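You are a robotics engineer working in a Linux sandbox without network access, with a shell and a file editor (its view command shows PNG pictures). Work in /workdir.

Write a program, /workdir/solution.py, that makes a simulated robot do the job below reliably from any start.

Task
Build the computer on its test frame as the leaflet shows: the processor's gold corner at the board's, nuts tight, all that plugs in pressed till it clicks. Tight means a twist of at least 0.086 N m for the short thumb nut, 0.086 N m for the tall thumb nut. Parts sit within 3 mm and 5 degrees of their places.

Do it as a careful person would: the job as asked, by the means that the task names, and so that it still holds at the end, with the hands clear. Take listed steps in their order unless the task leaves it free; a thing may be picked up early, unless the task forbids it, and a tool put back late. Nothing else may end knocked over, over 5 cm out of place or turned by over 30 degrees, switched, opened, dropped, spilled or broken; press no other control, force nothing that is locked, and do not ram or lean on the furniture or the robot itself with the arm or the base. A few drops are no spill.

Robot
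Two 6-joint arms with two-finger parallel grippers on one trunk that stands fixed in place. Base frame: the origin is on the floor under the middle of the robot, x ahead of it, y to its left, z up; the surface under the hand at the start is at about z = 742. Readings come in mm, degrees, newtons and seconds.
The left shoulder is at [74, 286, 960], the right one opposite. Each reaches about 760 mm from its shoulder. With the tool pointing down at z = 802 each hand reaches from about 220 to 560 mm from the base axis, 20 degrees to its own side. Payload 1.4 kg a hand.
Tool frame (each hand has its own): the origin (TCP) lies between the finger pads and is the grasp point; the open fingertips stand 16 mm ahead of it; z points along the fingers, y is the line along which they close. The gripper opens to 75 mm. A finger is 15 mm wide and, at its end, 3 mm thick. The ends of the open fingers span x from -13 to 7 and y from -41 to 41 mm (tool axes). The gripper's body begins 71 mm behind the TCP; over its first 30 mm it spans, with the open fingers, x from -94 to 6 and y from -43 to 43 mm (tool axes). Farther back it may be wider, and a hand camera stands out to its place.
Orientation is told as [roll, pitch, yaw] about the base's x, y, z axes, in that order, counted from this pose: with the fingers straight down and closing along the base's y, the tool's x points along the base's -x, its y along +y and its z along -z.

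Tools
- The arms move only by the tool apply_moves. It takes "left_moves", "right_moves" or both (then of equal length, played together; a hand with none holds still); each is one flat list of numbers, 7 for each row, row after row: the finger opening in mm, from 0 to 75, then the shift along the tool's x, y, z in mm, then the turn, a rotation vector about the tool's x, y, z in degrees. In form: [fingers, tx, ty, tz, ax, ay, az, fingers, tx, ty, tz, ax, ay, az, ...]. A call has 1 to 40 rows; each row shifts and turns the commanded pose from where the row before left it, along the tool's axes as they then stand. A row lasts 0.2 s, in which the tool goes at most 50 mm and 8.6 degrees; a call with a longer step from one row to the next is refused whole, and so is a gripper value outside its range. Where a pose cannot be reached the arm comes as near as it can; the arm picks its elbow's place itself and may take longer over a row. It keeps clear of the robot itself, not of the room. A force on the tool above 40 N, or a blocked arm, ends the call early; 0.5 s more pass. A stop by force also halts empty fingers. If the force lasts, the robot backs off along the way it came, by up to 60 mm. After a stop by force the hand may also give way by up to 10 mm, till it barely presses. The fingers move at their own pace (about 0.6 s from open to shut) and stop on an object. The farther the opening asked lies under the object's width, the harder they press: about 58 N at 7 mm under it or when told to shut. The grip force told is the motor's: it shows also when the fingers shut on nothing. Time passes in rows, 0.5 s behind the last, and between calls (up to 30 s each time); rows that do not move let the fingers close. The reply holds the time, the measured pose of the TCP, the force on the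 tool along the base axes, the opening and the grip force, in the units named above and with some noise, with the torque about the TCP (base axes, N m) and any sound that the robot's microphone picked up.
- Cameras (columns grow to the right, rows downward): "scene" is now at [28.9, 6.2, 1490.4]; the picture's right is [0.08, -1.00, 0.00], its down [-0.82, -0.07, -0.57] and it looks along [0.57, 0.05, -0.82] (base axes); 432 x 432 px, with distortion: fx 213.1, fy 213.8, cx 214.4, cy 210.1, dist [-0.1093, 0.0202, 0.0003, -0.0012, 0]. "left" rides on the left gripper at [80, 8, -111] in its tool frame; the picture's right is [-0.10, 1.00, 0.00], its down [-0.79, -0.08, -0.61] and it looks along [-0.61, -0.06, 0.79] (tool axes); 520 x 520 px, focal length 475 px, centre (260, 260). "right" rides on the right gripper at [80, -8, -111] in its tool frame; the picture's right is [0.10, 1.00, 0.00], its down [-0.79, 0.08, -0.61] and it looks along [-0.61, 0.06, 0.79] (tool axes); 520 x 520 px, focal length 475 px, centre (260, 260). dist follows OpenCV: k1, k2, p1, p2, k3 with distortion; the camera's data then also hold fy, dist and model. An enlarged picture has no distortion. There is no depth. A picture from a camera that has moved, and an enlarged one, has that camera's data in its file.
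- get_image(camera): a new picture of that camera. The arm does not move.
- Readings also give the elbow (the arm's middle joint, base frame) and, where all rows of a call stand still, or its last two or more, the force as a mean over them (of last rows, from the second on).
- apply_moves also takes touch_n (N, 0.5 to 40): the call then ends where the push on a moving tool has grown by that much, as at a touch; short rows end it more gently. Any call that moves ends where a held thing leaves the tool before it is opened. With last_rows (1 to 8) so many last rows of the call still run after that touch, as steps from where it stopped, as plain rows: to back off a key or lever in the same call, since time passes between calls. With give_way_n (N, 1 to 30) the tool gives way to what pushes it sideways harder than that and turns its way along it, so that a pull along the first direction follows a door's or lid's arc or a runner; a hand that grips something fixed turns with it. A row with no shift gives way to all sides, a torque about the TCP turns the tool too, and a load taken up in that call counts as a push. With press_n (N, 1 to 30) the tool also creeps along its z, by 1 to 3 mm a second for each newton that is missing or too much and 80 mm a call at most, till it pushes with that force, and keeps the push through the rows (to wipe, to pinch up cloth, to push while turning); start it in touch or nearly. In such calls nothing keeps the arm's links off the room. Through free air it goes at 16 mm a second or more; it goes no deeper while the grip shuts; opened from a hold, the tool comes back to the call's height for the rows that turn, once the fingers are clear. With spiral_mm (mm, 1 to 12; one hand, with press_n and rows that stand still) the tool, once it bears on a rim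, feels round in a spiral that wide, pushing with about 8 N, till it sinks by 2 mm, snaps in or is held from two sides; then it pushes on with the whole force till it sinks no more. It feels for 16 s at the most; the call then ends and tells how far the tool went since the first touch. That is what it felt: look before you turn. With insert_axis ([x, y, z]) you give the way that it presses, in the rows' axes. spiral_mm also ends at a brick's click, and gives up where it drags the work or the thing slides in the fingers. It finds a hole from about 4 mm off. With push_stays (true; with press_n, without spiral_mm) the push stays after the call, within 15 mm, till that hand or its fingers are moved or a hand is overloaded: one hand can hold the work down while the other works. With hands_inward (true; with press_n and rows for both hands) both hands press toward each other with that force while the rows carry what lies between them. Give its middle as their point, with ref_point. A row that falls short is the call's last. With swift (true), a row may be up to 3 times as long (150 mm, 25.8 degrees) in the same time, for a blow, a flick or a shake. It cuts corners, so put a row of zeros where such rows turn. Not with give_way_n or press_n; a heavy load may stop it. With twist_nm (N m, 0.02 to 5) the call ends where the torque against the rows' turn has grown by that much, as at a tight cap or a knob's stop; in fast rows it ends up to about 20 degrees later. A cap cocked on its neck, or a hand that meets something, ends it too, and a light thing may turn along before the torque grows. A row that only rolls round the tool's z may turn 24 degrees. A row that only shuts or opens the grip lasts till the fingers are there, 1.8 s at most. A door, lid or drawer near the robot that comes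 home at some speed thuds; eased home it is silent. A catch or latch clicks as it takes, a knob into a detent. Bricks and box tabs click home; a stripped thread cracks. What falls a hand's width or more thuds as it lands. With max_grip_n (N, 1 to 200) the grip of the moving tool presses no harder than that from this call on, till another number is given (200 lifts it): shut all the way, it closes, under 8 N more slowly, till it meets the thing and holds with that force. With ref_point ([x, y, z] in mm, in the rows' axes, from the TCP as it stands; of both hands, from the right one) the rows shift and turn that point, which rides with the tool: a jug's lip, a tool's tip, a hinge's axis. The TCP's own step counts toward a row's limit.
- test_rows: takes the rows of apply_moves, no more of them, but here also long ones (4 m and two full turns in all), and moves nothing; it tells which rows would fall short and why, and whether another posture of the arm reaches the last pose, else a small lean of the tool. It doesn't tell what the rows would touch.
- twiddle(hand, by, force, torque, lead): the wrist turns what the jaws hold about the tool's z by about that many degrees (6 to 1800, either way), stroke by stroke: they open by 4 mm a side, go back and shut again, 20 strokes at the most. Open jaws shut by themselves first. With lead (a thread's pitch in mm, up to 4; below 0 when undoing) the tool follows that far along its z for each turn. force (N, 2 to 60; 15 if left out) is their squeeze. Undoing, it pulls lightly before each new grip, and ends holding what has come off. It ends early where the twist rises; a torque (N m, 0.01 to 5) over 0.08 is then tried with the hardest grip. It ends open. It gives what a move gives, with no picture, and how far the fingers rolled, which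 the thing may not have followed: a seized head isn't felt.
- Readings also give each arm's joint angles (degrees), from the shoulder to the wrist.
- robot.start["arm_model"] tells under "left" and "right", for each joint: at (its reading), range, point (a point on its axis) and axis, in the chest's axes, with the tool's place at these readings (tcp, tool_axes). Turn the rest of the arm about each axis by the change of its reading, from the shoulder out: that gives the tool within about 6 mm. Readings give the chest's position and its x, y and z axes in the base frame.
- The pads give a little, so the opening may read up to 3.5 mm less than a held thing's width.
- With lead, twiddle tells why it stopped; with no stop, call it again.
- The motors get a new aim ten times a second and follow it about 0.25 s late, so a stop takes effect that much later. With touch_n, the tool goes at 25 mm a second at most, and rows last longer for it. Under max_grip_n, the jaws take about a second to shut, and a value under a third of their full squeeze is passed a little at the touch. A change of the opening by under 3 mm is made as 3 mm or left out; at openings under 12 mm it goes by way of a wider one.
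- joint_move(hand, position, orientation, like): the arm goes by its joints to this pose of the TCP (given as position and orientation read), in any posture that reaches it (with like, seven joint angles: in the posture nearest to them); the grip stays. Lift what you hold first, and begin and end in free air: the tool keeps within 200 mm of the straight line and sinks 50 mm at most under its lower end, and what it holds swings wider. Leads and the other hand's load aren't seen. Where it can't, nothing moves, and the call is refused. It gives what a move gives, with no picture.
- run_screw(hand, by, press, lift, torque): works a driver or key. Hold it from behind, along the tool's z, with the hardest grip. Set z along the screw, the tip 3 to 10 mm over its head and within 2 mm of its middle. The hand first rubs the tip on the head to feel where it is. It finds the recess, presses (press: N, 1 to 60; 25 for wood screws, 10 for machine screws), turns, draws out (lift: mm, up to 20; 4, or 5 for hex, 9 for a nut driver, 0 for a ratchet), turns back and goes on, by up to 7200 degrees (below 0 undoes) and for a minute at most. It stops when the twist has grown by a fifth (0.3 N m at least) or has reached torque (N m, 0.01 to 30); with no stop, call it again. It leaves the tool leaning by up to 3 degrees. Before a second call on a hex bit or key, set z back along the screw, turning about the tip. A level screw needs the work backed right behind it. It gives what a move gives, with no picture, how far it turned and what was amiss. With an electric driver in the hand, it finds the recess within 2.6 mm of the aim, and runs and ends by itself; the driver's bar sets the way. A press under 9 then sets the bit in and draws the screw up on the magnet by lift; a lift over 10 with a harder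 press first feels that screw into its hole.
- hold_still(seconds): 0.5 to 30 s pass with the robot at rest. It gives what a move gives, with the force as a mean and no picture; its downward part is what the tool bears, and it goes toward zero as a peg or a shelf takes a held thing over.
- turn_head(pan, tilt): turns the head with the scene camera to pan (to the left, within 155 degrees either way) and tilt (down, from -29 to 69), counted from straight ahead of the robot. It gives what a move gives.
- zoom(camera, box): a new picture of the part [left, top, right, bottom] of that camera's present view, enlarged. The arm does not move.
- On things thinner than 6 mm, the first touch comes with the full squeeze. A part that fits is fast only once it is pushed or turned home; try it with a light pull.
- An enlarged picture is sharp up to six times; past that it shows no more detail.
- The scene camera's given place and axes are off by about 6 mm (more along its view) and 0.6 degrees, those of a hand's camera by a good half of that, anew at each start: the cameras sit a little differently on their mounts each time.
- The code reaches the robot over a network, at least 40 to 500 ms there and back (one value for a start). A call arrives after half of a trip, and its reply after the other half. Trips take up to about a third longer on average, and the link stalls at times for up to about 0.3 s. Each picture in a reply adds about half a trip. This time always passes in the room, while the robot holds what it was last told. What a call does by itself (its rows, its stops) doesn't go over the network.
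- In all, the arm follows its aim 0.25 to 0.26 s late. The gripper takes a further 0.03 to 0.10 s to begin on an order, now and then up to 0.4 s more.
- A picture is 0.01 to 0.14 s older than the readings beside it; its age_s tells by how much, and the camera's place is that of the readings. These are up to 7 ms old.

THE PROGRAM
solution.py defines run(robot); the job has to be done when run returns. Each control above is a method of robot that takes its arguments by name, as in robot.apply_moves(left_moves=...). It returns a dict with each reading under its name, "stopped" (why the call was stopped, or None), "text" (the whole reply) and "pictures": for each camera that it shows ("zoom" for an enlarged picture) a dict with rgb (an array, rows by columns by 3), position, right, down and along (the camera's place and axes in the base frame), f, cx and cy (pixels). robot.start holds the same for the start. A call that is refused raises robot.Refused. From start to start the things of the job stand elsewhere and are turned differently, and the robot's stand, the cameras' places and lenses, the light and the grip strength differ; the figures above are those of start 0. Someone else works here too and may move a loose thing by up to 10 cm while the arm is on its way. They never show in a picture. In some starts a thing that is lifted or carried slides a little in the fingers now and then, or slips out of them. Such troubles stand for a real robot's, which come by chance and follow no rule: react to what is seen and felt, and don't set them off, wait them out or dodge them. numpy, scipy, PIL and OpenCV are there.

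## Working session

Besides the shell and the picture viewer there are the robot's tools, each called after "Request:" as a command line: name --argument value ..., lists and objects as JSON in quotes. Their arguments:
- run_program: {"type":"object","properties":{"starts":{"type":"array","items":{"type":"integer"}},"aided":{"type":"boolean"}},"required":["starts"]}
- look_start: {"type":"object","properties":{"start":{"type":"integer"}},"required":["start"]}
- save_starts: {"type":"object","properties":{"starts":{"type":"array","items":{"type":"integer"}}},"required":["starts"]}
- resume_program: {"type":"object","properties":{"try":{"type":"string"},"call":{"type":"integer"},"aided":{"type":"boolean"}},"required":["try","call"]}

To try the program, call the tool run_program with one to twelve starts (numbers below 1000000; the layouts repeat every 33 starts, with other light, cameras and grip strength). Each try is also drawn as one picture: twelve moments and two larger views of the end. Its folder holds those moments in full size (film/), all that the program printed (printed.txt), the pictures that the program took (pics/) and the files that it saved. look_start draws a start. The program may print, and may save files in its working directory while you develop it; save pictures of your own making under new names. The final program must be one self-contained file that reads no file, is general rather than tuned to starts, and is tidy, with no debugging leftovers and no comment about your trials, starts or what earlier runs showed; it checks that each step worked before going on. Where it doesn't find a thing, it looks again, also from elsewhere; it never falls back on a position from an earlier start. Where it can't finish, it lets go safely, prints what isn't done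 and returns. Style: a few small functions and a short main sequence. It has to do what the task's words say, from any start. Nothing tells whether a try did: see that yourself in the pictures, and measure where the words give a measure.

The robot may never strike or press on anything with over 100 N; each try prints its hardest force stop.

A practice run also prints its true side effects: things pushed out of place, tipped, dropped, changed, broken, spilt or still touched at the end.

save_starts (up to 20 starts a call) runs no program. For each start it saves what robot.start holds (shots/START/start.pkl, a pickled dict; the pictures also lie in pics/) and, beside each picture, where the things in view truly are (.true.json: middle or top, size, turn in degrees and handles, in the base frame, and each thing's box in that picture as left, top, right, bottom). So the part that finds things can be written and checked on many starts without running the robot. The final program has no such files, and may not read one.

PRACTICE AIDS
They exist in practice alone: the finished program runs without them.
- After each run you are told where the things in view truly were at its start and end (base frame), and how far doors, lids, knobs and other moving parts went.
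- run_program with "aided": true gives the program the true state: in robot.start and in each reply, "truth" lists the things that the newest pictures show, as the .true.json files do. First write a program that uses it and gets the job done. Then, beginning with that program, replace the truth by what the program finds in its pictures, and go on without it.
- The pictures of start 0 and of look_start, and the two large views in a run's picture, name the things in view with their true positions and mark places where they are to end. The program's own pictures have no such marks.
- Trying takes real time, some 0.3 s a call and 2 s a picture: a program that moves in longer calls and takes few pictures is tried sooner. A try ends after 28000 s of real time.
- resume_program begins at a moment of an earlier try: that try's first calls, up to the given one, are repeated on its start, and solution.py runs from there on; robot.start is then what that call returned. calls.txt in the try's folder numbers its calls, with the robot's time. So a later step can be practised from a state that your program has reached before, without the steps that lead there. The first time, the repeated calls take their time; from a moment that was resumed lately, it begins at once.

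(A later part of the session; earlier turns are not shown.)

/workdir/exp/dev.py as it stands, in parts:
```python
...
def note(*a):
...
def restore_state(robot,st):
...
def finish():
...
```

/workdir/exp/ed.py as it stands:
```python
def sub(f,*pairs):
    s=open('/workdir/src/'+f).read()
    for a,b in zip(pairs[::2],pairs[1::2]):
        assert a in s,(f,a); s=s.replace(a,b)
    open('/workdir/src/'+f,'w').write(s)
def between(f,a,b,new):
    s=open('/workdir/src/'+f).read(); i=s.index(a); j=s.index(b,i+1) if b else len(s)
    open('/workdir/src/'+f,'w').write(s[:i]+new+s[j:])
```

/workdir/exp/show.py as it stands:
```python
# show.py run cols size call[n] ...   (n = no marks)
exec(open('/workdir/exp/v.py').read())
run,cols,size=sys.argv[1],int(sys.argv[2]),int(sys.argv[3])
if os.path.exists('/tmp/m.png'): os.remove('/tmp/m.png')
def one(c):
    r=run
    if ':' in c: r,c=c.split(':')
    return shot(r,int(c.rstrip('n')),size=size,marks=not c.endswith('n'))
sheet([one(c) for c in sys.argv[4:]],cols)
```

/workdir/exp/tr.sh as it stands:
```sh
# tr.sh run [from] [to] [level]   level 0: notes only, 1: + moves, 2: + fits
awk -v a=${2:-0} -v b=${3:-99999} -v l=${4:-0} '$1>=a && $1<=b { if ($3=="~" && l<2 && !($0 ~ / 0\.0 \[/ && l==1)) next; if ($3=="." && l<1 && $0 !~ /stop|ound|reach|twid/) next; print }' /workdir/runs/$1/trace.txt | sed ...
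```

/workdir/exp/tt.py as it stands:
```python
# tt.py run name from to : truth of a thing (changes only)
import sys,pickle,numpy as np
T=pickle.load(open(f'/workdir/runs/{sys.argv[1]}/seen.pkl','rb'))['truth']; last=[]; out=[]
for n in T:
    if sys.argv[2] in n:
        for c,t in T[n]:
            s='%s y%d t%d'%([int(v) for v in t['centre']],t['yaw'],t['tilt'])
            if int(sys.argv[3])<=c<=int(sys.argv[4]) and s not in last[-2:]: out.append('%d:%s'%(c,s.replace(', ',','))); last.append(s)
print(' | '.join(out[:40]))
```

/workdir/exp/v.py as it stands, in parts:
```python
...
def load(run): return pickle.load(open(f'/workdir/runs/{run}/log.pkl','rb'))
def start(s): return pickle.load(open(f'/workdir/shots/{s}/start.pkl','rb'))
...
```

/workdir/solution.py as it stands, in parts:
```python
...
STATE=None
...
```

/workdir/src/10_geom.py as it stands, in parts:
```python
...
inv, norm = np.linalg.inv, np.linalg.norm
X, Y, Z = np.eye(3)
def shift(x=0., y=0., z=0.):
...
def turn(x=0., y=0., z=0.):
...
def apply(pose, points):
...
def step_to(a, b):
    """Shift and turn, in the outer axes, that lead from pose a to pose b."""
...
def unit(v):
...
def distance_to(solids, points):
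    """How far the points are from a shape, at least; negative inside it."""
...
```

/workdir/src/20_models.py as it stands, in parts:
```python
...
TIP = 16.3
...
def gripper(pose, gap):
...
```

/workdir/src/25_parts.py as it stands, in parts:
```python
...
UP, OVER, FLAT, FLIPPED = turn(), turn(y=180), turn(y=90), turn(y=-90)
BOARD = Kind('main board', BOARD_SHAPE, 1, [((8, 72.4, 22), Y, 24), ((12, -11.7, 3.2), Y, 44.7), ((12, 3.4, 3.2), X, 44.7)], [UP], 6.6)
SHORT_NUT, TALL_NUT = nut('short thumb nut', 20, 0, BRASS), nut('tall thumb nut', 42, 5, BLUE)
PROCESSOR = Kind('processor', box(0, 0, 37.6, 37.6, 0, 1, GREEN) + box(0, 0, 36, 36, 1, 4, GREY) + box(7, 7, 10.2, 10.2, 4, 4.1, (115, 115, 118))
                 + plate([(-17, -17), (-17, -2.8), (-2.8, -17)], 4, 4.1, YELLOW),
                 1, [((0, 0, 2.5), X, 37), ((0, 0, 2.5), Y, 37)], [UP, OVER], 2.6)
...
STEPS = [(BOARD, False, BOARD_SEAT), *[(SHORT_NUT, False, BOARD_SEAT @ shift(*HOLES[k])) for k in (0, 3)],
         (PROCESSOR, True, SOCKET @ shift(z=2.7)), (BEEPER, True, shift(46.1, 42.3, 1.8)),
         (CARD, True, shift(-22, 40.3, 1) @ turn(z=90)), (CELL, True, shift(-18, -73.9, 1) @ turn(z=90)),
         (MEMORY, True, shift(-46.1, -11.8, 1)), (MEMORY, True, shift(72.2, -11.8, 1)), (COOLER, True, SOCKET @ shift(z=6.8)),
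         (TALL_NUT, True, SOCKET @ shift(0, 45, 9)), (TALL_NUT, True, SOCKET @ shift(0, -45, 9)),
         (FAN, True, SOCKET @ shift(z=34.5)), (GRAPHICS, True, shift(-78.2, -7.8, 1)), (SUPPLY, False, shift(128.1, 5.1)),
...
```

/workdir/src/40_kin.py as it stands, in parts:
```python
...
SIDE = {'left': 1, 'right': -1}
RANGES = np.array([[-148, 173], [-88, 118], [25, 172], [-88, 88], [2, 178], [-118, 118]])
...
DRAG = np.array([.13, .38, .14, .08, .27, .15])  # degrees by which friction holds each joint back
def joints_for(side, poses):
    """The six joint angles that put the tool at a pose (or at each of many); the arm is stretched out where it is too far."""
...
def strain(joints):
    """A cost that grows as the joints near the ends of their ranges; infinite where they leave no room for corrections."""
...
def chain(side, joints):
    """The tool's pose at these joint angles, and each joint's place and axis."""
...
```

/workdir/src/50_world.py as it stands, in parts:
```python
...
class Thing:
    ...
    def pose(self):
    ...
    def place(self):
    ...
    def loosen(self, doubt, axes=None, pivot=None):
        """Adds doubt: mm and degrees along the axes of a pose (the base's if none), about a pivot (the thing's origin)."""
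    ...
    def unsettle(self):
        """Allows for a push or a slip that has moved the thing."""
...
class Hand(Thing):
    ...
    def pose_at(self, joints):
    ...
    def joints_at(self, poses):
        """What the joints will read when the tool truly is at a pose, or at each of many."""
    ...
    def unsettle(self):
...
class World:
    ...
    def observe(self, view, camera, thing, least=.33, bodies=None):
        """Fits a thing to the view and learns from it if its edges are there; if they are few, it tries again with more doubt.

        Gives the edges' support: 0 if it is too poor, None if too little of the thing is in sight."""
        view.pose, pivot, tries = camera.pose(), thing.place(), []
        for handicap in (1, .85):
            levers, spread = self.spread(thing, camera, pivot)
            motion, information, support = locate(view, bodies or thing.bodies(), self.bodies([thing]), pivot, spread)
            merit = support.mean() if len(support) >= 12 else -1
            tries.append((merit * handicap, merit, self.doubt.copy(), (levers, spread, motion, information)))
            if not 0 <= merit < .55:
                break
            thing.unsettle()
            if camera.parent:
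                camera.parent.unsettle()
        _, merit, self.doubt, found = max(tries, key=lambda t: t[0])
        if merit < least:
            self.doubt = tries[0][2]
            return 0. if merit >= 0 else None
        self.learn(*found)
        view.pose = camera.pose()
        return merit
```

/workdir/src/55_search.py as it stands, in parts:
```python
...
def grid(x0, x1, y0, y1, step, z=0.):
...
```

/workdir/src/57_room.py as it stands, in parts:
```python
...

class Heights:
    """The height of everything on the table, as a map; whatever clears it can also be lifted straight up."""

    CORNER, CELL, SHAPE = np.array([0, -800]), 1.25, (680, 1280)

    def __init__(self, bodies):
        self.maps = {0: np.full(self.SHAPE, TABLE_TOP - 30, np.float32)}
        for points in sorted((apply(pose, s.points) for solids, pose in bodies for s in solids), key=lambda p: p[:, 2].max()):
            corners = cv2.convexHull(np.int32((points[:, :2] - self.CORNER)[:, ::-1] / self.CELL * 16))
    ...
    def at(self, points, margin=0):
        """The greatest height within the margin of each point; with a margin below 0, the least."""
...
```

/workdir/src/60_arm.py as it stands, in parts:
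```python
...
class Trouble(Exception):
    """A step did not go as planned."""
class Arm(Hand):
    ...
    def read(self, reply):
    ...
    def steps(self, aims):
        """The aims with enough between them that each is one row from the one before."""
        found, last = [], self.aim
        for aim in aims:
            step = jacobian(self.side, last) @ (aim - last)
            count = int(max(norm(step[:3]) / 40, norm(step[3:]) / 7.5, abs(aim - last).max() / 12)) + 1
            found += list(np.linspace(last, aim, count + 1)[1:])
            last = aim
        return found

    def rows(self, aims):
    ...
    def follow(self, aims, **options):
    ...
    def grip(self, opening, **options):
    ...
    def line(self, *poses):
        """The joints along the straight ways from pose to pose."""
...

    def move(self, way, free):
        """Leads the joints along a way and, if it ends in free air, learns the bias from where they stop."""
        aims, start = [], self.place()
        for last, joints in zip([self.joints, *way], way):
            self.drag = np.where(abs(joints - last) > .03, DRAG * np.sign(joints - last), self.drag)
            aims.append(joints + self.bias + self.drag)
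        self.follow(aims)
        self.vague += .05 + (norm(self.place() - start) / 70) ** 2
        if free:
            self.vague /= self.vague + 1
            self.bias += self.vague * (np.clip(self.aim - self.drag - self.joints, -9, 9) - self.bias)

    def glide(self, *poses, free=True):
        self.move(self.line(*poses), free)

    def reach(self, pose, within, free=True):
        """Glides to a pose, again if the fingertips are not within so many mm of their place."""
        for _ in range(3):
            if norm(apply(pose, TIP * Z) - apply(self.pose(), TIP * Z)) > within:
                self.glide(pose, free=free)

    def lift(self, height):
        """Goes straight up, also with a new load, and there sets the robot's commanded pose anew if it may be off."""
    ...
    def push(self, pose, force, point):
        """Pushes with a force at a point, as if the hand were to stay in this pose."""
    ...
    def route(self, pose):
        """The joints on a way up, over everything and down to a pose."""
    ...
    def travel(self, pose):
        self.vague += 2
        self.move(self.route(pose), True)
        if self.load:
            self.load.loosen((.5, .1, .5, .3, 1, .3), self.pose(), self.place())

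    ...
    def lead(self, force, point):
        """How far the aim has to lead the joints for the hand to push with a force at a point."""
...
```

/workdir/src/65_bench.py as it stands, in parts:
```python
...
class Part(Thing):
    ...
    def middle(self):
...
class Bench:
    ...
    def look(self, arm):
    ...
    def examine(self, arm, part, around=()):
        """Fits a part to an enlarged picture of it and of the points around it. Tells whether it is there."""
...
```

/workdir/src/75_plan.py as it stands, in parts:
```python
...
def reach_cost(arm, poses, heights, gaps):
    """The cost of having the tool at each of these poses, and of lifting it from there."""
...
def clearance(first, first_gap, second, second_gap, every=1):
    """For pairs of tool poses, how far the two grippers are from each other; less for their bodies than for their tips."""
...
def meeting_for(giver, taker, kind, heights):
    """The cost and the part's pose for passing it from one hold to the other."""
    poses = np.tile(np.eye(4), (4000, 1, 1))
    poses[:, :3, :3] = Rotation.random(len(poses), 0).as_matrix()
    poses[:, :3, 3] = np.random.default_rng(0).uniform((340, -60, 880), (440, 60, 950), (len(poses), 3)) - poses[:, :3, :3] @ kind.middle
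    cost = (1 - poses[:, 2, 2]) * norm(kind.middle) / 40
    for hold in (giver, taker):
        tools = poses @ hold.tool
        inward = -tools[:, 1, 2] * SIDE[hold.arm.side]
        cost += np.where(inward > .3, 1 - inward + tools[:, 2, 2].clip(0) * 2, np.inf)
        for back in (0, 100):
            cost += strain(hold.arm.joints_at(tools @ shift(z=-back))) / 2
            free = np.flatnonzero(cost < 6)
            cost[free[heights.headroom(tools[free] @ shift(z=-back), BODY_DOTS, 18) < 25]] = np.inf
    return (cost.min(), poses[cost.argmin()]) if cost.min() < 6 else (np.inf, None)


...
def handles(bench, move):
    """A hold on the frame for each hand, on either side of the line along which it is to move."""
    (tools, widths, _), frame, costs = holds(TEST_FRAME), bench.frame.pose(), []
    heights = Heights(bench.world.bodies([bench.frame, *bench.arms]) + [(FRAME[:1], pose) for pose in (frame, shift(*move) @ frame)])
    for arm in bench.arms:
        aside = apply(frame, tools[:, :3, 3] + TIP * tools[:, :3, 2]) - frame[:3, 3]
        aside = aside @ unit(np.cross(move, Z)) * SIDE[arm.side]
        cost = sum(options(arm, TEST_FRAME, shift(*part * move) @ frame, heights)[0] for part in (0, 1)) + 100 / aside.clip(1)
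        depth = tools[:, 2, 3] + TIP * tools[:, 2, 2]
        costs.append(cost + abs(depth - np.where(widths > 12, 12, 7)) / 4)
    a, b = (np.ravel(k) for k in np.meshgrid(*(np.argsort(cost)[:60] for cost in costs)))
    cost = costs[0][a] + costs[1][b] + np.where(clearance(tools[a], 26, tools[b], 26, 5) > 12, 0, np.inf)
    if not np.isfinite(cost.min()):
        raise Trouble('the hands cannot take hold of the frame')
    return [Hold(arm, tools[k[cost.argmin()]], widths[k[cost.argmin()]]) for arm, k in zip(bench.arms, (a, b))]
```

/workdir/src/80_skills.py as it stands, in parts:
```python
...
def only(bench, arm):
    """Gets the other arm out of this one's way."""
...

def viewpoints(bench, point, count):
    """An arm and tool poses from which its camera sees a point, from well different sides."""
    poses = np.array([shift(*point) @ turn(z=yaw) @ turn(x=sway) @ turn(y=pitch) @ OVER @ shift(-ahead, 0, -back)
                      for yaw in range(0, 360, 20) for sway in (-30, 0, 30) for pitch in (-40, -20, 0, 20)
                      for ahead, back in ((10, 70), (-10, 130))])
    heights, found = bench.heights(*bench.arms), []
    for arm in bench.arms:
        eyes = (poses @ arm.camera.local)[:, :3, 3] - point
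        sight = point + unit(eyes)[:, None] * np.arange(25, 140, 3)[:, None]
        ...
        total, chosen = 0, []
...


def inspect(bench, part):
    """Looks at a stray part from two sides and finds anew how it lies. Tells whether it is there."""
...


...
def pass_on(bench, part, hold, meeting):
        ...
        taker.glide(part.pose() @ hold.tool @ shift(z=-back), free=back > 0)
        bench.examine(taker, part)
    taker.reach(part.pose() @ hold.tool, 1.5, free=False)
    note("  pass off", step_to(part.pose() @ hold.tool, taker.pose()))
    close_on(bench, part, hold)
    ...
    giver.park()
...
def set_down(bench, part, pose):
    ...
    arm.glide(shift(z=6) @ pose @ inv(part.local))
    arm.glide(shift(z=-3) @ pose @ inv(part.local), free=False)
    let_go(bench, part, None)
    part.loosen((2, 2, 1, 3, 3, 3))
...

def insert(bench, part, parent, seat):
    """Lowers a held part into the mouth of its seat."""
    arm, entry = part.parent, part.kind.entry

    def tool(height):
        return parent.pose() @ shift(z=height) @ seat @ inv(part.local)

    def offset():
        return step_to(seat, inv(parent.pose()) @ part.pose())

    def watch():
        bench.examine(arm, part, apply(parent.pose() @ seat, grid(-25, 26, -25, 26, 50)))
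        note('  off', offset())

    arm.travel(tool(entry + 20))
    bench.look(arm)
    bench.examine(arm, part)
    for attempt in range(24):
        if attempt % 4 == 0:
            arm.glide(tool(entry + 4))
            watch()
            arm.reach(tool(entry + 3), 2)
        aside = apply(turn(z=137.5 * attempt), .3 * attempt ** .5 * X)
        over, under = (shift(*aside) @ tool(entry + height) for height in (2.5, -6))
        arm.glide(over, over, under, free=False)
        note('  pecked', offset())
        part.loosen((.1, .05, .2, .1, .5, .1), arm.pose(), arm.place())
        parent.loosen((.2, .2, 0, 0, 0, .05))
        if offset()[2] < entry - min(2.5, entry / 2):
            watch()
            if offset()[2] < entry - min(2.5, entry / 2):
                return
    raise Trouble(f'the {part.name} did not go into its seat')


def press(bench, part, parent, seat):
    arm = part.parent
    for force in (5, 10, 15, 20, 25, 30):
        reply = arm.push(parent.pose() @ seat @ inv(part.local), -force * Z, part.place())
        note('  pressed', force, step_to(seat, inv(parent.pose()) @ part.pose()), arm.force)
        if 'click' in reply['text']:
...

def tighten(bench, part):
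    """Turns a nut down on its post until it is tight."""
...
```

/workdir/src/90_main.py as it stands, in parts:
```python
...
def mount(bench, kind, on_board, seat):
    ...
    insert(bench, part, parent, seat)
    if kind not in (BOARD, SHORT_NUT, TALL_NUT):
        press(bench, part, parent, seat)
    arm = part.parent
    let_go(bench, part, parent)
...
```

```bash
cd /workdir && python exp/tt.py 016_start0 "wireless" 232 282; python exp/tt.py 016_start0 "cell" 300 349 | cut -c1-700; python exp/tt.py 016_start0 "main b" 154 400; python exp/tt.py 016_start0 "memory" 374 411 | sed 's/[0-9]*:\[43[0-9],-2[^|]*| //g' | cut -c1-900
```

```text
300:[350,82,782] y92 t11 | 301:[349,80,779] y92 t11 | 305:[349,80,780] y92 t11 | 307:[349,80,781] y92 t11 | 308:[350,80,781] y92 t11 | 309:[349,80,779] y92 t11 | 315:[350,80,785] y92 t11 | 316:[350,81,779] y92 t11 | 321:[350,81,783] y92 t11 | 323:[350,81,788] y92 t11 | 324:[350,81,781] y92 t11 | 325:[350,81,780] y92 t11 | 326:[350,81,779] y92 t11 | 329:[350,81,778] y92 t11 | 330:[350,81,784] y92 t11 | 332:[351,81,789] y92 t11 | 333:[351,81,788] y92 t11 | 334:[350,81,784] y92 t11 | 335:[350,81,781] y92 t11 | 337:[350,81,779] y92 t11 | 340:[350,81,782] y92 t11 | 342:[350,81,784] y92 t11 | 343:[350,81,785] y92 t11 | 344:[350,81,780] y92 t11 | 347:[350,81,779] y92 t10 | 349:[350,81,779] y92 t11
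154:[424,66,779] y-88 t0 | 204:[423,66,779] y-88 t0 | 255:[424,67,779] y-88 t0 | 257:[424,66,779] y-88 t0 | 305:[424,67,780] y-88 t0 | 307:[424,67,780] y-88 t1 | 309:[424,67,779] y-88 t0 | 313:[424,67,781] y-88 t1 | 315:[425,67,783] y-88 t2 | 316:[424,67,779] y-88 t0 | 321:[425,67,782] y-88 t2 | 323:[425,67,784] y-88 t3 | 324:[424,67,780] y-88 t1 | 326:[424,67,779] y-88 t0 | 330:[425,67,782] y-88 t2 | 332:[426,67,785] y-88 t4 | 333:[425,67,785] y-88 t4 | 334:[425,67,782] y-88 t2 | 335:[425,67,781] y-88 t1 | 337:[424,67,779] y-88 t0 | 342:[425,67,782] y-88 t2 | 343:[425,67,783] y-88 t3 | 344:[425,67,780] y-88 t1 | 346:[425,67,780] y-88 t0 | 347:[424,67,779] y-88 t0 | 349:[425,67,779] y-88 t0 | 399:[425,66,779] y-88 t0 | 400:[424,66,779] y-88 t0
374:[416,113,790] y-88 t1 | 375:[419,113,787] y-88 t2 | 376:[419,113,787] y-89 t2 | 377:[420,113,786] y-88 t2 | 379:[418,113,787] y-89 t2 | 380:[417,112,789] y-89 t2 | 382:[419,113,787] y-88 t2 | 383:[418,113,786] y-88 t2 | 384:[417,113,786] y-89 t2 | 385:[418,113,786] y-88 t3 | 386:[417,113,790] y-88 t3 | 388:[416,113,787] y-88 t2 | 389:[416,113,786] y-88 t3 | 390:[415,113,786] y-88 t3 | 391:[415,114,786] y-88 t3 | 392:[415,113,786] y-88 t3 | 394:[416,114,791] y-88 t2 | 395:[416,114,789] y-89 t2 | 396:[417,113,786] y-88 t3 | 398:[416,112,786] y-89 t3 | 399:[417,112,786] y-88 t3 | 400:[416,111,790] y-89 t2 | 402:[416,113,787] y-88 t1 | 403:[417,112,786] y-89 t3 | 404:[415,113,786] y-88 t2 | 405:[416,113,786] y-88 t2 | 406:[415,113,790] y-88 t2
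```

```bash
cd /workdir
cat > exp/r4.py <<'EOF'
def run(robot):
    bench=Bench(robot); rng=np.random.default_rng(int(abs(robot.start['left_position'][0])*1000)%1000); out=[]
    L,R=bench.arms
    for arm in bench.arms: arm.follow(arm.line(shift(330,330*SIDE[arm.side],1000)@OVER)) if arm is R else None
    L.follow(L.line(shift(330,330,1000)@OVER))
    for n in range(150):
        while True:
            c=rng.uniform((280,-120,790),(480,120,920)); ways={}
            for arm in bench.arms:
                s=SIDE[arm.side]; Rr=turn(z=rng.uniform(-180,180)); Rr=turn(*rng.normal(0,18,2),0)@Rr@OVER
                d=apply(turn(z=n*37%120-60),Y*s)
                qs=joints_for(arm.side,np.array([shift(*(c+d*k))@Rr for k in np.linspace(200,0,21)]))
                if np.isfinite(strain(qs)).all() and abs(np.diff(qs,axis=0)).max()<8: ways[arm]=np.r_[np.linspace(arm.aim,qs[0],7)[1:],qs[1:]]
            if len(ways)==2: break
        try: r=robot.test_rows(**{a.side+'_moves':a.rows(w) for a,w in ways.items()})
        except Exception as e: out.append((None,None,str(e))); continue
        out.append((ways[L],ways[R],r['text']))
    pickle.dump(out,open('meet.pkl','wb')); print(out[0][2][:500]); print(out[1][2][:300])
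EOF
python exp/build.py exp/r4.py
```

```text
(no output)
```

Request:
run_program --starts '[0]' --aided true

```text
start 0: the program ran to its end; ended at 25 s after 152 calls; force stops 0; side effects: none; picture: runs/017_start0/film.png
truly, at the start (base frame, mm): test frame middle [434.0, 8.0, 758.0], turned -88.0 degrees; main board middle [531.0, 303.0, 779.0], turned -87.0 degrees; processor middle [304.0, 235.0, 758.0], turned 3.0 degrees; finned cooler middle [246.0, 104.0, 759.0], turned -43.0 degrees; power supply middle [370.0, -347.0, 788.0], turned -89.0 degrees; tall thumb nut middle [427.0, 414.0, 752.0], turned 89.0 degrees; memory module middle [434.0, -189.0, 766.0], turned -91.0 degrees; solid state drive middle [579.0, -192.0, 798.0], turned -91.0 degrees; aerial middle [592.0, -298.0, 802.0], turned -91.0 degrees; tall thumb nut middle [386.0, 284.0, 754.0], turned -167.0 degrees; memory module middle [433.0, -231.0, 766.0], turned -91.0 degrees; solid state drive middle [578.0, -237.0, 798.0], turned -91.0 degrees; aerial middle [591.0, -353.0, 802.0], turned -91.0 degrees; graphics card middle [432.0, -278.0, 782.0], turned -91.0 degrees; cooler fan middle [298.0, -266.0, 755.0], turned -143.0 degrees; beeper middle [614.0, 121.0, 748.0], turned -38.0 degrees
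truly, at the end (base frame, mm): test frame middle [434.0, 8.0, 758.0], turned -88.0 degrees; main board middle [531.0, 303.0, 779.0], turned -87.0 degrees; processor middle [304.0, 235.0, 758.0], turned 3.0 degrees; finned cooler middle [246.0, 104.0, 759.0], turned -43.0 degrees; power supply middle [370.0, -347.0, 788.0], turned -89.0 degrees; tall thumb nut middle [427.0, 414.0, 752.0], turned 89.0 degrees; memory module middle [434.0, -189.0, 766.0], turned -91.0 degrees; solid state drive middle [579.0, -192.0, 798.0], turned -91.0 degrees; aerial middle [592.0, -298.0, 802.0], turned -91.0 degrees; tall thumb nut middle [386.0, 284.0, 754.0], turned -167.0 degrees; memory module middle [433.0, -231.0, 766.0], turned -91.0 degrees; solid state drive middle [578.0, -237.0, 798.0], turned -91.0 degrees; aerial middle [591.0, -353.0, 802.0], turned -91.0 degrees; graphics card middle [432.0, -278.0, 782.0], turned -91.0 degrees; cooler fan middle [298.0, -266.0, 755.0], turned -143.0 degrees; beeper middle [614.0, 121.0, 748.0], turned -38.0 degrees
right hand would fall short: row 6, 7, 8, 9 (row 6: the arm would meet the robot's body; short by 23.0 mm and 4.0 degrees; another posture of the arm reaches the last pose)
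every row is in reach
```

```bash
cd /workdir && cat > /tmp/a.py <<'EOF'
exec(open('/workdir/exp/v.py').read())
import re
D=pickle.load(open('runs/017_start0/meet.pkl','rb'))
def seg(a,b,c,d):
    t=np.linspace(0,1,25)[:,None]; return norm((a+t*(b-a))[:,None]-(c+t*(d-c)),axis=2).min()
def sk(side,q):
    P,pl,_=chain(side,q); return [pl[1],pl[2],pl[3],pl[4],apply(P,[-44,0,-100]),apply(P,[-44,0,-70])]
kinds={}; hit=[]; free=[]
for wl,wr,t in D:
    if wl is None: continue
    for m in re.findall(r'row \d+: ([a-z\' ]+)',t): kinds[m]=kinds.get(m,0)+1
    m=[int(x) for x in re.findall(r'row (\d+): the arm would meet the other',t)]
    if 'body' in t: continue
    k=min(m)-1 if m else 25
    a,b=sk('left',wl[k]),sk('right',wr[k]); M=np.array([[seg(a[i],a[i+1],b[j],b[j+1]) for j in range(5)] for i in range(5)])
    i,j=np.unravel_index(M.argmin(),M.shape); M2=M[:3,:3].min()
    (hit if m else free).append((round(M.min()),(min(i,j),max(i,j)),round(M2),round(M[:4,:4].min()),k))
print(kinds,len(hit),len(free))
f=lambda L:' '.join('%d/%d%d/%d/%d'%(a,*b,c,d) for a,b,c,d,k in L)
print('hit',f(sorted(hit)[::-1][:25])); print('free',f(sorted(free)[:25]))
EOF
python /tmp/a.py
```

```text
{"the arm would meet the robot's body": 37, 'the arm would meet the other arm': 114} 52 61
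hit 194/44/208/198 144/44/153/152 139/22/139/139 137/22/137/137 133/12/133/133 133/12/133/133 128/23/137/128 128/23/128/128 125/44/130/126 123/12/123/123 121/23/134/121 121/11/121/121 120/44/169/139 119/23/133/119 119/23/128/119 118/12/118/118 115/12/115/115 114/44/130/119 114/44/127/118 113/44/130/116 113/44/117/114 110/44/170/128 110/44/129/115 109/34/134/111 109/34/126/113
free 3/11/3/3 8/22/8/8 8/33/18/8 9/11/9/9 13/11/13/13 13/44/32/19 14/11/14/14 14/44/74/19 15/11/15/15 15/22/15/15 16/44/75/31 17/11/17/17 19/11/19/19 19/44/83/38 21/11/21/21 24/44/44/30 26/11/26/26 27/11/27/27 29/44/74/31 34/11/34/34 38/11/38/38 39/44/87/54 41/11/41/41 41/44/104/58 43/11/43/43
```

```bash
cd /workdir && cat >> /tmp/a.py <<'EOF'
n=0
for wl,wr,t in D:
    if wl is None or 'body' in t: continue
    a,b=sk('left',wl[-1]),sk('right',wr[-1]); M=np.array([[seg(a[i],a[i+1],b[j],b[j+1]) for j in range(5)] for i in range(5)])
    if M.min()<20 and n<5: n+=1; print(round(M.min()),t[:330].replace('\n',' // '))
EOF
python /tmp/a.py | tail -5
```

```text
13 every row is in reach
20 left hand would fall short: row 15, 16, 17 (row 15: the arm would meet the other arm; short by 7.0 mm and 0.0 degrees; another posture of the arm reaches the last pose) // right hand would fall short: row 16, 17 (row 16: the arm would meet the other arm; short by 10.0 mm and 0.0 degrees; another posture of the arm reaches the last 
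19 every row is in reach
14 every row is in reach
15 every row is in reach
```

```bash
cd /workdir && cat > /tmp/b.py <<'EOF'
exec(open('/tmp/a.py').read().split("kinds={}")[0])
rows=[]
for n,(wl,wr,t) in enumerate(D):
    if wl is None or 'body' in t: continue
    m=[int(x) for x in re.findall(r'row (\d+): the arm would meet the other',t)]
    k=min(m)-1 if m else 25
    A,B=chain('left',wl[k])[0],chain('right',wr[k])[0]
    ds=[]
    for kk in range(5,26):
        a,b=sk('left',wl[kk]),sk('right',wr[kk]); ds.append(min(seg(a[i],a[i+1],b[j],b[j+1]) for i in range(5) for j in range(5)))
    k0=5+int(np.argmax(np.array(ds)<115))
    rows.append((bool(m),round(norm(chain('left',wl[k0])[0][:3,3]-chain('right',wr[k0])[0][:3,3])),round(norm(A[:3,3]-B[:3,3])),k,k0))
print('hit  (tcp dist when links 115 / at hit)',sorted((r[1],r[2]) for r in rows if r[0]))
print('free',sorted(r[1] for r in rows if not r[0]))
EOF
python /tmp/b.py | sed 's/, /,/g'
```

```text
hit  (tcp dist when links 115 / at hit) [(20,60),(60,20),(60,40),(60,40),(60,60),(80,60),(80,60),(80,80),(80,80),(100,40),(100,60),(100,60),(100,60),(100,60),(100,80),(100,120),(100,120),(100,180),(120,80),(120,80),(120,100),(120,100),(120,120),(120,120),(120,120),(120,120),(120,140),(140,80),(140,100),(140,100),(140,160),(160,120),(160,160),(160,160),(160,160),(160,160),(160,180),(160,180),(180,120),(180,180),(180,220),(200,140),(200,200),(200,220),(200,220),(200,220),(200,220),(200,220),(220,180),(220,200),(240,280),(400,0)]
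free [0,0,20,20,20,40,40,40,60,60,60,60,60,60,60,60,60,60,80,80,80,80,80,80,80,80,80,80,100,100,100,120,120,120,120,120,120,140,140,140,140,140,140,140,160,160,160,160,160,160,160,180,180,180,200,200,240,260,300,400,400]
```

```bash
cd /workdir && cat > /tmp/b.py <<'EOF'
exec(open('/tmp/a.py').read().split("kinds={}")[0])
s='';F=[];Y=[]
for n,(wl,wr,t) in enumerate(D):
    if wl is None or 'body' in t: s+='.'; continue
    m=[int(x) for x in re.findall(r'row (\d+): the arm would meet the other',t)]; s+='H' if m else '-'
    A,B=chain('left',wl[25])[0],chain('right',wr[25])[0]
    F.append([*A[:3,3],n*37%120-60,*wl[25],*wr[25],abs(wl[5,5]),abs(wr[5,5])]); Y.append(bool(m))
print(s); F=np.array(F); Y=np.array(Y); print(np.round([np.corrcoef(f,Y)[0,1] for f in F.T],2))
print([t for _,_,t in D if 'other' in t][3][:700])
EOF
python /tmp/b.py
```

```text
Traceback (most recent call last):
  File "/tmp/b.py", line 6, in <module>
    A,B=chain('left',wl[25])[0],chain('right',wr[25])[0]
        ~~~~~^^^^^^^^^^^^^^^
  File "/workdir/src/40_kin.py", line 42, in chain
    axes.append(pose[:3, :3] @ axis)
                ~~~~~~~~~~~~~^~~~~~
ValueError: matmul: Input operand 1 has a mismatch in its core dimension 0, with gufunc signature (n?,k),(k,m?)->(n?,m?) (size 0 is different from 3)
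```

```bash
cd /workdir && sed -i 's/F=\[\];Y=\[\]/F=[];YY=[]/; s/Y.append/YY.append/; s/Y=np.array(Y)/YY=np.array(YY)/; s/corrcoef(f,Y)/corrcoef(f,YY)/' /tmp/b.py && python /tmp/b.py
```

```text
.--..H.-HH.-HH-.-.H-.HH.-H.--.-H-.H..--.--.-H.HH..-..-.H--H.-HHH-.H--H-..HH.-HH-H.--H.--.-H.HH------H--HHH----H--HH---HH--H.HH--H.H-H.HH--HH.--H-.H-H.
[ 0.06 -0.05  0.02  0.05  0.12  0.05 -0.07  0.02  0.12 -0.12  0.05  0.18 -0.24  0.29  0.13 -0.04  0.09 -0.08]
left hand would fall short: row 21, 22 (row 21: the arm would meet the other arm; short by 12.0 mm and 0.0 degrees; another posture of the arm reaches the last pose)
right hand would fall short: row 20, 21 (row 20: the arm would meet the other arm; short by 9.0 mm and 0.0 degrees; another posture of the arm reaches the last pose)
```

```bash
cd /workdir && cat > /tmp/e.py <<'EOF'
exec(open('/workdir/exp/ed.py').read())
sub('50_world.py','for handicap in (1, .85):','for handicap in (1, .73):','0 <= merit < .55','0 <= merit < .45')
sub('57_room.py','''class Heights:''','''def apart(first, second):
    """For pairs of tool poses, each given with its arm's shoulder, about how near the middles of the two arms come."""
    spines = []
    for shoulder, poses in (first, second):
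        points = [poses[..., :3, 3] - 44 * poses[..., :3, 0] - back * poses[..., :3, 2] for back in (100, 135, 170, 240)]
        elbow = .6 * shoulder + .4 * points[2] + 190 * Z
        spines.append(np.stack(points + [points[3] + part * (elbow - points[3]) for part in (.25, .5, .75, 1)], -2))
    return norm(spines[0][..., None, :] - spines[1][..., None, :, :], axis=-1).min((-1, -2))


class Heights:''')
sub('60_arm.py','''        for aim in aims:
            step = jacobian''','''        for aim in np.clip(aims, RANGES[:, 0] + 1, RANGES[:, 1] - 1):
            step = jacobian''')
sub('75_plan.py','''    return (cost.min(), poses''','''    cost += np.where(apart(*((hold.arm.shoulder, poses @ hold.tool) for hold in (giver, taker))) > 140, 0, np.inf)
    return (cost.min(), poses''',
'''    if not np.isfinite(cost.min()):
        raise Trouble('the hands cannot take''','''    cost += (190 - apart(*((arm.shoulder, shift(*move) @ frame @ tools[k]) for arm, k in zip(bench.arms, (a, b))))).clip(0) / 8
    if not np.isfinite(cost.min()):
        raise Trouble('the hands cannot take''')
between('80_skills.py','def viewpoints','def inspect','''def outlooks(arm, points, heights, offsets, pitches):
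    """Tool poses in which the arm's camera faces some points: the poses, their costs and the lines of sight."""
    poses = np.array([shift(*points.mean(0)) @ turn(z=yaw) @ turn(x=sway) @ turn(y=pitch) @ OVER @ shift(-ahead, 0, -back)
                      for yaw in range(0, 360, 15) for sway in (-30, 0, 30) for pitch in pitches for ahead, back in offsets])
    cost = reach_cost(arm, shift(z=-20) @ poses, heights, [75])
    poses, cost = poses[np.isfinite(cost)], cost[np.isfinite(cost)]
    eyes = (poses @ arm.camera.local)[:, :3, 3] - points.mean(0)
    sight = points[:, None] + unit(eyes)[:, None, None] * np.arange(12, 200, 4)[:, None]
    return poses, cost + 4 * (heights.at(sight, 2) > sight[..., 2]).any(2).mean(1), eyes, sight


def viewpoints(bench, point, count):
    """An arm and tool poses from which its camera sees a point, from well different sides."""
    heights, found = bench.heights(*bench.arms), []
    for arm in bench.arms:
        poses, cost, eyes, _ = outlooks(arm, (point + 4 * Z)[None], heights, ((10, 70), (-10, 130)), (-40, -20, 0, 20))
        if len(poses):
            cost, total, chosen = cost + norm(eyes, axis=1) / 60 + 3 * (.7 - unit(eyes)[:, 2]).clip(0), 0, []
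            for _ in range(count):
                total, chosen = total + cost.min(), chosen + [poses[cost.argmin()]]
                cost = cost + 12 * (unit(eyes) @ unit(eyes[cost.argmin()]) - .4).clip(0)
            found.append((total, arm, chosen))
    if not found:
        raise Trouble('no hand can look there')
    return min(found, key=lambda f: f[0])[1:]


def post_watcher(bench, part, pose):
    """Sends the free hand to where it sees a held part at this pose from the side. Gives the arms that can then see it."""
    arm, tool = part.parent, pose @ inv(part.local)
    other, points = next(other for other in bench.arms if other is not arm), apply(pose, part.kind.dots)
    points = points[np.argsort(points[:, 2])[np.linspace(0, len(points) // 2, 10).astype(int)]]
    poses, cost, eyes, sight = outlooks(other, points, bench.heights(part, *bench.arms), ((-70, 150), (-110, 220), (-160, 290)), (-45, -30, -15, 0))
    hidden = np.any([distance_to(solids, apply(inv(at), sight)) < 2 for solids, at in gripper(tool, arm.gap)], (0, 3))
    cost += 4 * hidden.mean(1) + norm(eyes, axis=1) / 200 + 4 * (unit(eyes) @ unit((tool @ arm.camera.local)[:3, 3] - points.mean(0))) ** 2
    other.opening = 75
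    for k in np.argsort(cost)[:40]:
        way = np.array([other.pose_at(joints) for joints in other.route(poses[k])[::-3]])
        if apart((arm.shoulder, tool), (other.shoulder, way)).min() > 190 and clearance(tool[None], 75, way, 75, 7).min() > 45:
            note('  watcher', cost[k], eyes[k])
            other.travel(poses[k])
            bench.look(other)
            return other, arm
    return arm,


''')
sub('80_skills.py','''        bench.examine(taker, part)
    taker.reach''','''        bench.examine(taker, part)
        bench.examine(giver, part)
    taker.reach''')
between('80_skills.py','def insert',None,'''def insert(bench, part, parent, seat):
    """Lowers a held part into the mouth of its seat and, if it is one that plugs in, presses it till it clicks."""
    arm, entry = part.parent, part.kind.entry

    def tool(height):
        return parent.pose() @ shift(z=height) @ seat @ inv(part.local)

    def offset():
        return step_to(seat, inv(parent.pose()) @ part.pose())

    def watch():
        for watcher in watchers:
            bench.examine(watcher, part, apply(parent.pose() @ seat, grid(-25, 26, -25, 26, 50)))
        note('  off', offset())

    arm.travel(tool(entry + 20))
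    bench.look(arm)
    watchers = post_watcher(bench, part, parent.pose() @ shift(z=entry + 4) @ seat)
    watch()
    for attempt in range(12):
        if attempt % 3 == 0:
            arm.glide(tool(entry + 5))
            watch()
            arm.reach(tool(entry + 3), 2.5)
        aside = apply(turn(z=137.5 * attempt), .3 * attempt ** .5 * X)
        over, under = (shift(*aside) @ tool(entry + height) for height in (2.5, -7))
        arm.glide(over, over, under, free=False)
        note('  pecked', offset())
        part.loosen((.2, .1, .3, .2, .7, .2), arm.pose(), arm.place())
        parent.loosen((.2, .2, 0, 0, 0, .05))
        watch()
        if offset()[2] < entry - 1.5:
            break
    else:
        raise Trouble(f'the {part.name} did not go into its seat')
    if part.kind in (BOARD, SHORT_NUT, TALL_NUT, PROCESSOR):
        return
    for force in (5, 10, 15, 20, 25, 30):
        reply = arm.push(tool(0), -force * Z, part.place())
        note('  pressed', force, offset(), arm.force)
        if 'snap' in reply['text']:
            break
    arm.push(arm.pose(), -Z, part.place())
    part.unsettle()
    watch()


def strokes_for(bench, part, pose):
    """An arm and the poses of its tool, against the nut's seat, through the best stroke that turns the nut clockwise."""
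    heights, found = bench.heights(part, *bench.arms), []
    tools = np.array([shift(z=part.kind.points[:, 2].max() - 7 + TIP) @ turn(z=-a) @ OVER for a in np.arange(0, 360, 7.5)])
    for arm in bench.arms:
        cost = reach_cost(arm, pose @ tools, heights, [27])
        for count, first in itertools.product((6, 9, 13, 17, 21, 25), range(len(tools))):
            chosen = (first + np.arange(count)) % len(tools)
            found.append((cost[chosen].max() + 30 / count, arm, tools[chosen]))
    cost, arm, tools = min(found, key=lambda f: f[0])
    note('  tighten', cost, arm.side, len(tools))
    if not np.isfinite(cost):
        raise Trouble(f'no hand can turn the {part.name}')
    return arm, tools


def tighten(bench, part, parent, seat):
    """Turns a nut down on its post, stroke by stroke, until it holds the wrist back."""
    arm, tools = strokes_for(bench, part, parent.pose() @ seat)
    only(bench, arm)
    arm.opening = 27
    arm.travel(shift(z=30) @ parent.pose() @ seat @ tools[0])
    bench.look(arm)
    arm.glide(shift(z=14) @ parent.pose() @ seat @ tools[0])
    for stroke in range(TEST[0]):
        bench.look(arm)
        poses = parent.pose() @ seat @ tools
        arm.reach(poses[0], 1.5, free=False)
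        a = step_to(poses[0], arm.pose())
        arm.grip(0, max_grip_n=TEST[1](stroke))
        r = arm.move(arm.joints_at(poses[1:]), False)
        note('  stroke', stroke, TEST[1](stroke), a[:3], step_to(poses[-1], arm.pose())[[0, 1, 2, 5]], arm.gap, r[arm.side + '_wrist_torque'][2], r[arm.side + '_grip_force'])
        arm.grip(27, max_grip_n=200)
        arm.move(arm.joints_at(poses[::-1]), False)
    arm.lift(40)
''')
sub('60_arm.py','        self.follow(aims)\n        self.vague +=','        reply = self.follow(aims)\n        self.vague +=','''- self.joints, -9, 9) - self.bias)
''','''- self.joints, -9, 9) - self.bias)
        return reply
''')
sub('90_main.py','''    if kind not in (BOARD, SHORT_NUT, TALL_NUT):
        press(bench, part, parent, seat)
''','','tighten(bench, part)','tighten(bench, part, parent, seat)')
EOF
python /tmp/e.py && cat > exp/r5.py <<'EOF'
TEST=(20,lambda s: 20 if s<16 else 40 if s<18 else 200)
def run(robot):
    try:
        bench=restore_state(robot,STATE)
        mount(bench,*STEPS[1])
    except Exception:
        print(traceback.format_exc()[-600:])
    finish()
EOF
python exp/build.py exp/r5.py 016_start0 1
```

```text
resume at call 66
```

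Request:
resume_program --try "016_start0" --call 66 --aided true

```text
start 0: the program ran to its end; ended at 438 s after 176 calls; force stops 0; side effects: none; picture: runs/018_start0/film.png
truly, at the start (base frame, mm): test frame middle [434.0, 8.0, 758.0], turned -88.0 degrees; main board middle [531.0, 303.0, 779.0], turned -87.0 degrees; processor middle [304.0, 235.0, 758.0], turned 3.0 degrees; finned cooler middle [246.0, 104.0, 759.0], turned -43.0 degrees; power supply middle [370.0, -347.0, 788.0], turned -89.0 degrees; tall thumb nut middle [427.0, 414.0, 752.0], turned 89.0 degrees; memory module middle [434.0, -189.0, 766.0], turned -91.0 degrees; solid state drive middle [579.0, -192.0, 798.0], turned -91.0 degrees; aerial middle [592.0, -298.0, 802.0], turned -91.0 degrees; tall thumb nut middle [386.0, 284.0, 754.0], turned -167.0 degrees; memory module middle [433.0, -231.0, 766.0], turned -91.0 degrees; solid state drive middle [578.0, -237.0, 798.0], turned -91.0 degrees; aerial middle [591.0, -353.0, 802.0], turned -91.0 degrees; graphics card middle [432.0, -278.0, 782.0], turned -91.0 degrees; cooler fan middle [298.0, -266.0, 755.0], turned -143.0 degrees; beeper middle [614.0, 121.0, 748.0], turned -38.0 degrees
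truly, at the end (base frame, mm): test frame middle [420.0, 27.0, 758.0], turned -88.0 degrees; main board middle [424.0, 67.0, 779.0], turned -88.0 degrees; processor middle [304.0, 235.0, 758.0], turned 3.0 degrees; finned cooler middle [246.0, 104.0, 759.0], turned -43.0 degrees; power supply middle [370.0, -347.0, 788.0], turned -89.0 degrees; tall thumb nut middle [427.0, 414.0, 752.0], turned 86.0 degrees; memory module middle [434.0, -189.0, 766.0], turned -91.0 degrees; solid state drive middle [579.0, -192.0, 798.0], turned -91.0 degrees; aerial middle [592.0, -298.0, 802.0], turned -91.0 degrees; short thumb nut middle [496.0, 144.0, 775.0], turned 122.0 degrees; tall thumb nut middle [386.0, 284.0, 754.0], turned -167.0 degrees; memory module middle [433.0, -231.0, 766.0], turned -91.0 degrees; solid state drive middle [578.0, -237.0, 798.0], turned -91.0 degrees; aerial middle [591.0, -353.0, 802.0], turned -91.0 degrees; graphics card middle [432.0, -278.0, 782.0], turned -91.0 degrees; cooler fan middle [298.0, -266.0, 755.0], turned -143.0 degrees
```

```bash
cd /workdir && W=130 bash exp/tr.sh 018_start0 0 999 0 | grep -v STATE | sed 's/^[0-9]* t[0-9]* //'; grep heard runs/018_start0/trace.txt | cut -c1-10,110-; python exp/tt.py 018_start0 short 95 200 | sed 's/\[496,144,//g; s/ t0//g'; python exp/te.py 018_start0 short 82 100;  python exp/show.py 018_start0 3 400 86 87 88
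```

```text
way [('left', (16), array([11.7, 0 , 23.2]), 35)] 4.53 [500 145.5 764.6]
grasp off [-0.5 -0.4 0.7 -0.9 -0.5 -0]
sag [-2 -0.3 2 -0.1 0.2 -0.1] [-14.1 -12.9 30.2 -4.4 5.6 1.8]
watcher 3.45 [-231.9 -147.3 130.3]
off [-2.5 -3.4 25.4 -0.8 0.2 0.2]
off [0.6 -1.1 12.9 -0.2 0.1 -0.1]
pecked [2.5 2.2 5.6 1.2 0 -0]
off [2.2 2.6 6 1.1 0.1 -0]
pecked [1.8 1.3 5.6 0.9 -0.3 0]
off [1.4 0.8 6.2 0.9 0 0.1]
pecked [1.4 2.3 6.1 1.1 -0.3 0.2]
off [3 2.9 6 1.1 -0.1 -0.2]
off [1 -0.9 10.6 0.2 0.2 -0.2]
pecked [0.7 1.2 5.2 0.3 -0.3 -0.2]
off [-0.1 1.4 5.6 0.2 0.1 -0.1]
seated [0.3 -0.1 4.3 -0.1 0.2 7.2]
tighten 3.47 left 13
stroke 0 20 [-0.5 1.2 -0.5] [-0.4 0 -3.1 0] 14.1 0.09 16.9
stroke 1 20 [0.6 -0.1 -0.1] [-1.1 0.5 2 0.1] 14.4 0.11 17.3
stroke 2 20 [-0.9 0.8 -0.6] [0.2 0 0.9 0.6] 14.1 0.05 17.1
stroke 3 20 [-0.2 0 -0.6] [-0.2 0.3 0.9 -0] 14.1 0.07 16.6
stroke 4 20 [-0.9 -1 -0.2] [-0.2 0 0 0.3] 14.4 0.03 16.1
stroke 5 20 [-1.1 0.6 -0.4] [-0.2 0.1 1.5 0.1] 14.1 0.11 16.0
stroke 6 20 [0.2 0.7 -0.8] [-0.9 -0.2 -1.2 0.3] 14.4 0.12 16.8
stroke 7 20 [0.6 0.1 -0.5] [0.2 1.3 0.2 0.3] 14.4 0.08 16.3
stroke 8 20 [-1 0.2 -2.1] [-0.9 0 -1.7 0.1] 14.4 0.09 16.1
stroke 9 20 [-1.2 0.2 -0.5] [-0.9 0.1 -0.2 0.6] 14.4 0.1 16.4
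stroke 10 20 [-0.7 0.6 -0.7] [-0.2 0.1 -0.5 0.4] 14.4 0.11 16.2
stroke 11 20 [-0.9 0.6 0] [-0.4 1.1 0.2 0.3] 14.4 0.12 16.7
stroke 12 20 [-1.6 0.4 -1.1] [-1.1 0.5 -1.4 0.2] 14.4 0.07 16.8
stroke 13 20 [-1.7 0.1 -1.3] [0.8 1.5 -0.3 0.4] 14.4 0.09 16.5
stroke 14 20 [-0.6 0.4 -0.6] [-0.4 0.1 0 0.5] 14.4 0.07 15.9
stroke 15 20 [-0.9 -0.7 -0.8] [-0.6 1 -0.4 0.4] 14.4 0.14 16.7
stroke 16 40 [-1.1 0.5 -0.7] [0 0.5 -0.3 0.3] 13.8 0.07 32.7
stroke 17 40 [-1.1 -0.1 -0.5] [-0.3 0.5 0.1 0.4] 13.8 0.08 33.3
stroke 18 200 [-2.2 0.6 -1.4] [-0.6 0.5 -0.7 0.3] 13.8 0.1 58.0
stroke 19 200 [-2.5 0.1 -2.1] [0.5 0.4 -0.4 0.3] 13.8 -0.03 58.2
95:[496,143,786] y126 | 96:[498,142,781] y126 t1 | 99:[497,141,781] y126 t1 | 102:[499,141,781] y126 t1 | 105:[495,143,786] y126 | 108:[497,144,781] y127 | 111:780] y127 t1 | 112:778] y127 | 118:[274,402,752] y74 t180 | 122:778] y122 | 123:778] y33 | 128:778] y32 | 129:778] y-57 | 134:778] y-58 | 135:778] y-147 | 140:777] y122 | 145:777] y32 | 150:777] y-58 | 158:777] y-147 | 159:777] y-148 | 163:777] y123 | 164:777] y124 | 171:777] y33 | 172:777] y35 | 175:777] y34 | 176:776] y-56 | 177:776] y-55 | 181:776] y-146 | 186:776] y-147 | 187:776] y123 | 195:776] y33
83 s0.49 [3.5 2.2 1.7] | 90 s0.47 [ 1.4 1.3 -1.1] | 91 s0.50 [ 0.9 0.9 -1.1] | 93 s0.61 [ 0.8 0.7 -0.6] | 94 s0.57 [ 0.7 0.6 -0.6] | 97 s0.52 [ 0.9 -0.1 -0.6] | 98 s0.53 [ 1. -0.1 -0.4] | 100 s0.47 [ 0.9 0.8 -0.9] board [ 3.02  1.78 -0.03]
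```

View /tmp/m.png

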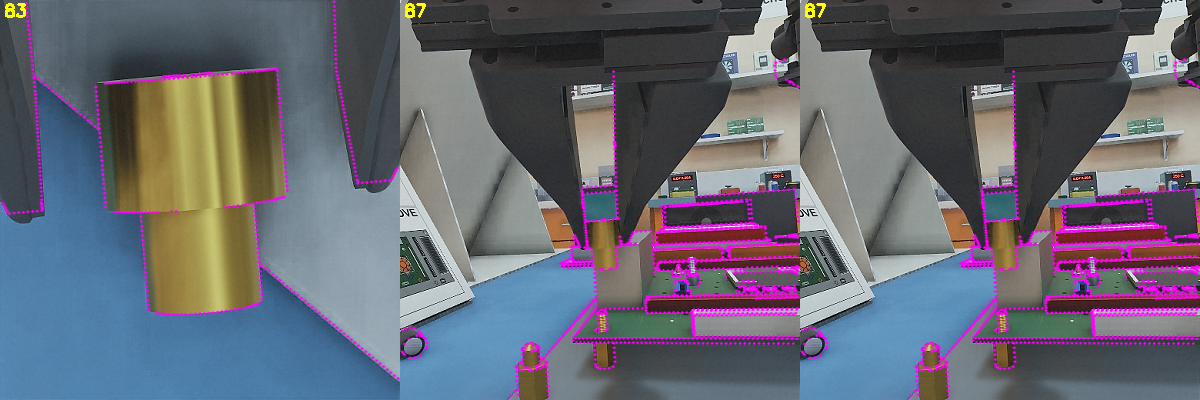

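```bash
cd /workdir && cat > /tmp/e.py <<'EOF'
exec(open('/workdir/exp/ed.py').read())
between('60_arm.py','    def move','    def reach','''    def led(self, way):
        """The aims that bring the joints along a way."""
        aims = []
        for last, joints in zip([self.joints, *way], way):
            self.drag = np.where(abs(joints - last) > .03, DRAG * np.sign(joints - last), self.drag)
            aims.append(joints + self.bias + self.drag)
        return aims

    def move(self, way, free=True):
        """Leads the joints along a way and, if it ends in free air, learns the bias from where they stop."""
        start, reply = self.place(), self.follow(self.led(way))
        self.vague += .05 + (norm(self.place() - start) / 70) ** 2
        if free:
            self.vague /= self.vague + 1
            self.bias += self.vague * (np.clip(self.aim - self.drag - self.joints, -9, 9) - self.bias)
        return reply

    def glide(self, *poses, free=True):
        self.move(self.line(*poses), free)

    def land(self, poses, force, point):
        """Glides through the poses and at the last presses straight down with a force, at a point."""
        aims = self.led(self.line(*poses))
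        return self.follow(aims + [aims[-1] + self.lead(-share * force * Z, point) for share in (0, .5, 1)])

''')
sub('60_arm.py','self.move(self.route(pose), True)','self.move(self.route(pose))')
sub('80_skills.py','''for height in (2.5, -7))
        arm.glide(over, over, under, free=False)''','''for height in (2.5, -1.5))
        arm.land([over, over, under], 3, apply(part.pose(), 0 * Z))''',
'''    arm.glide(shift(z=-3) @ pose @ inv(part.local), free=False)
''','''    arm.land([shift(z=-1) @ pose @ inv(part.local)], 2, part.middle())
''')
EOF
python /tmp/e.py && sed -i 's/^TEST=.*/TEST=(27,lambda s: 20 if s<23 else 30 if s<24 else 40 if s<25 else 200)/' exp/r5.py && python exp/build.py exp/r5.py 016_start0 1
```

```text
resume at call 66
```

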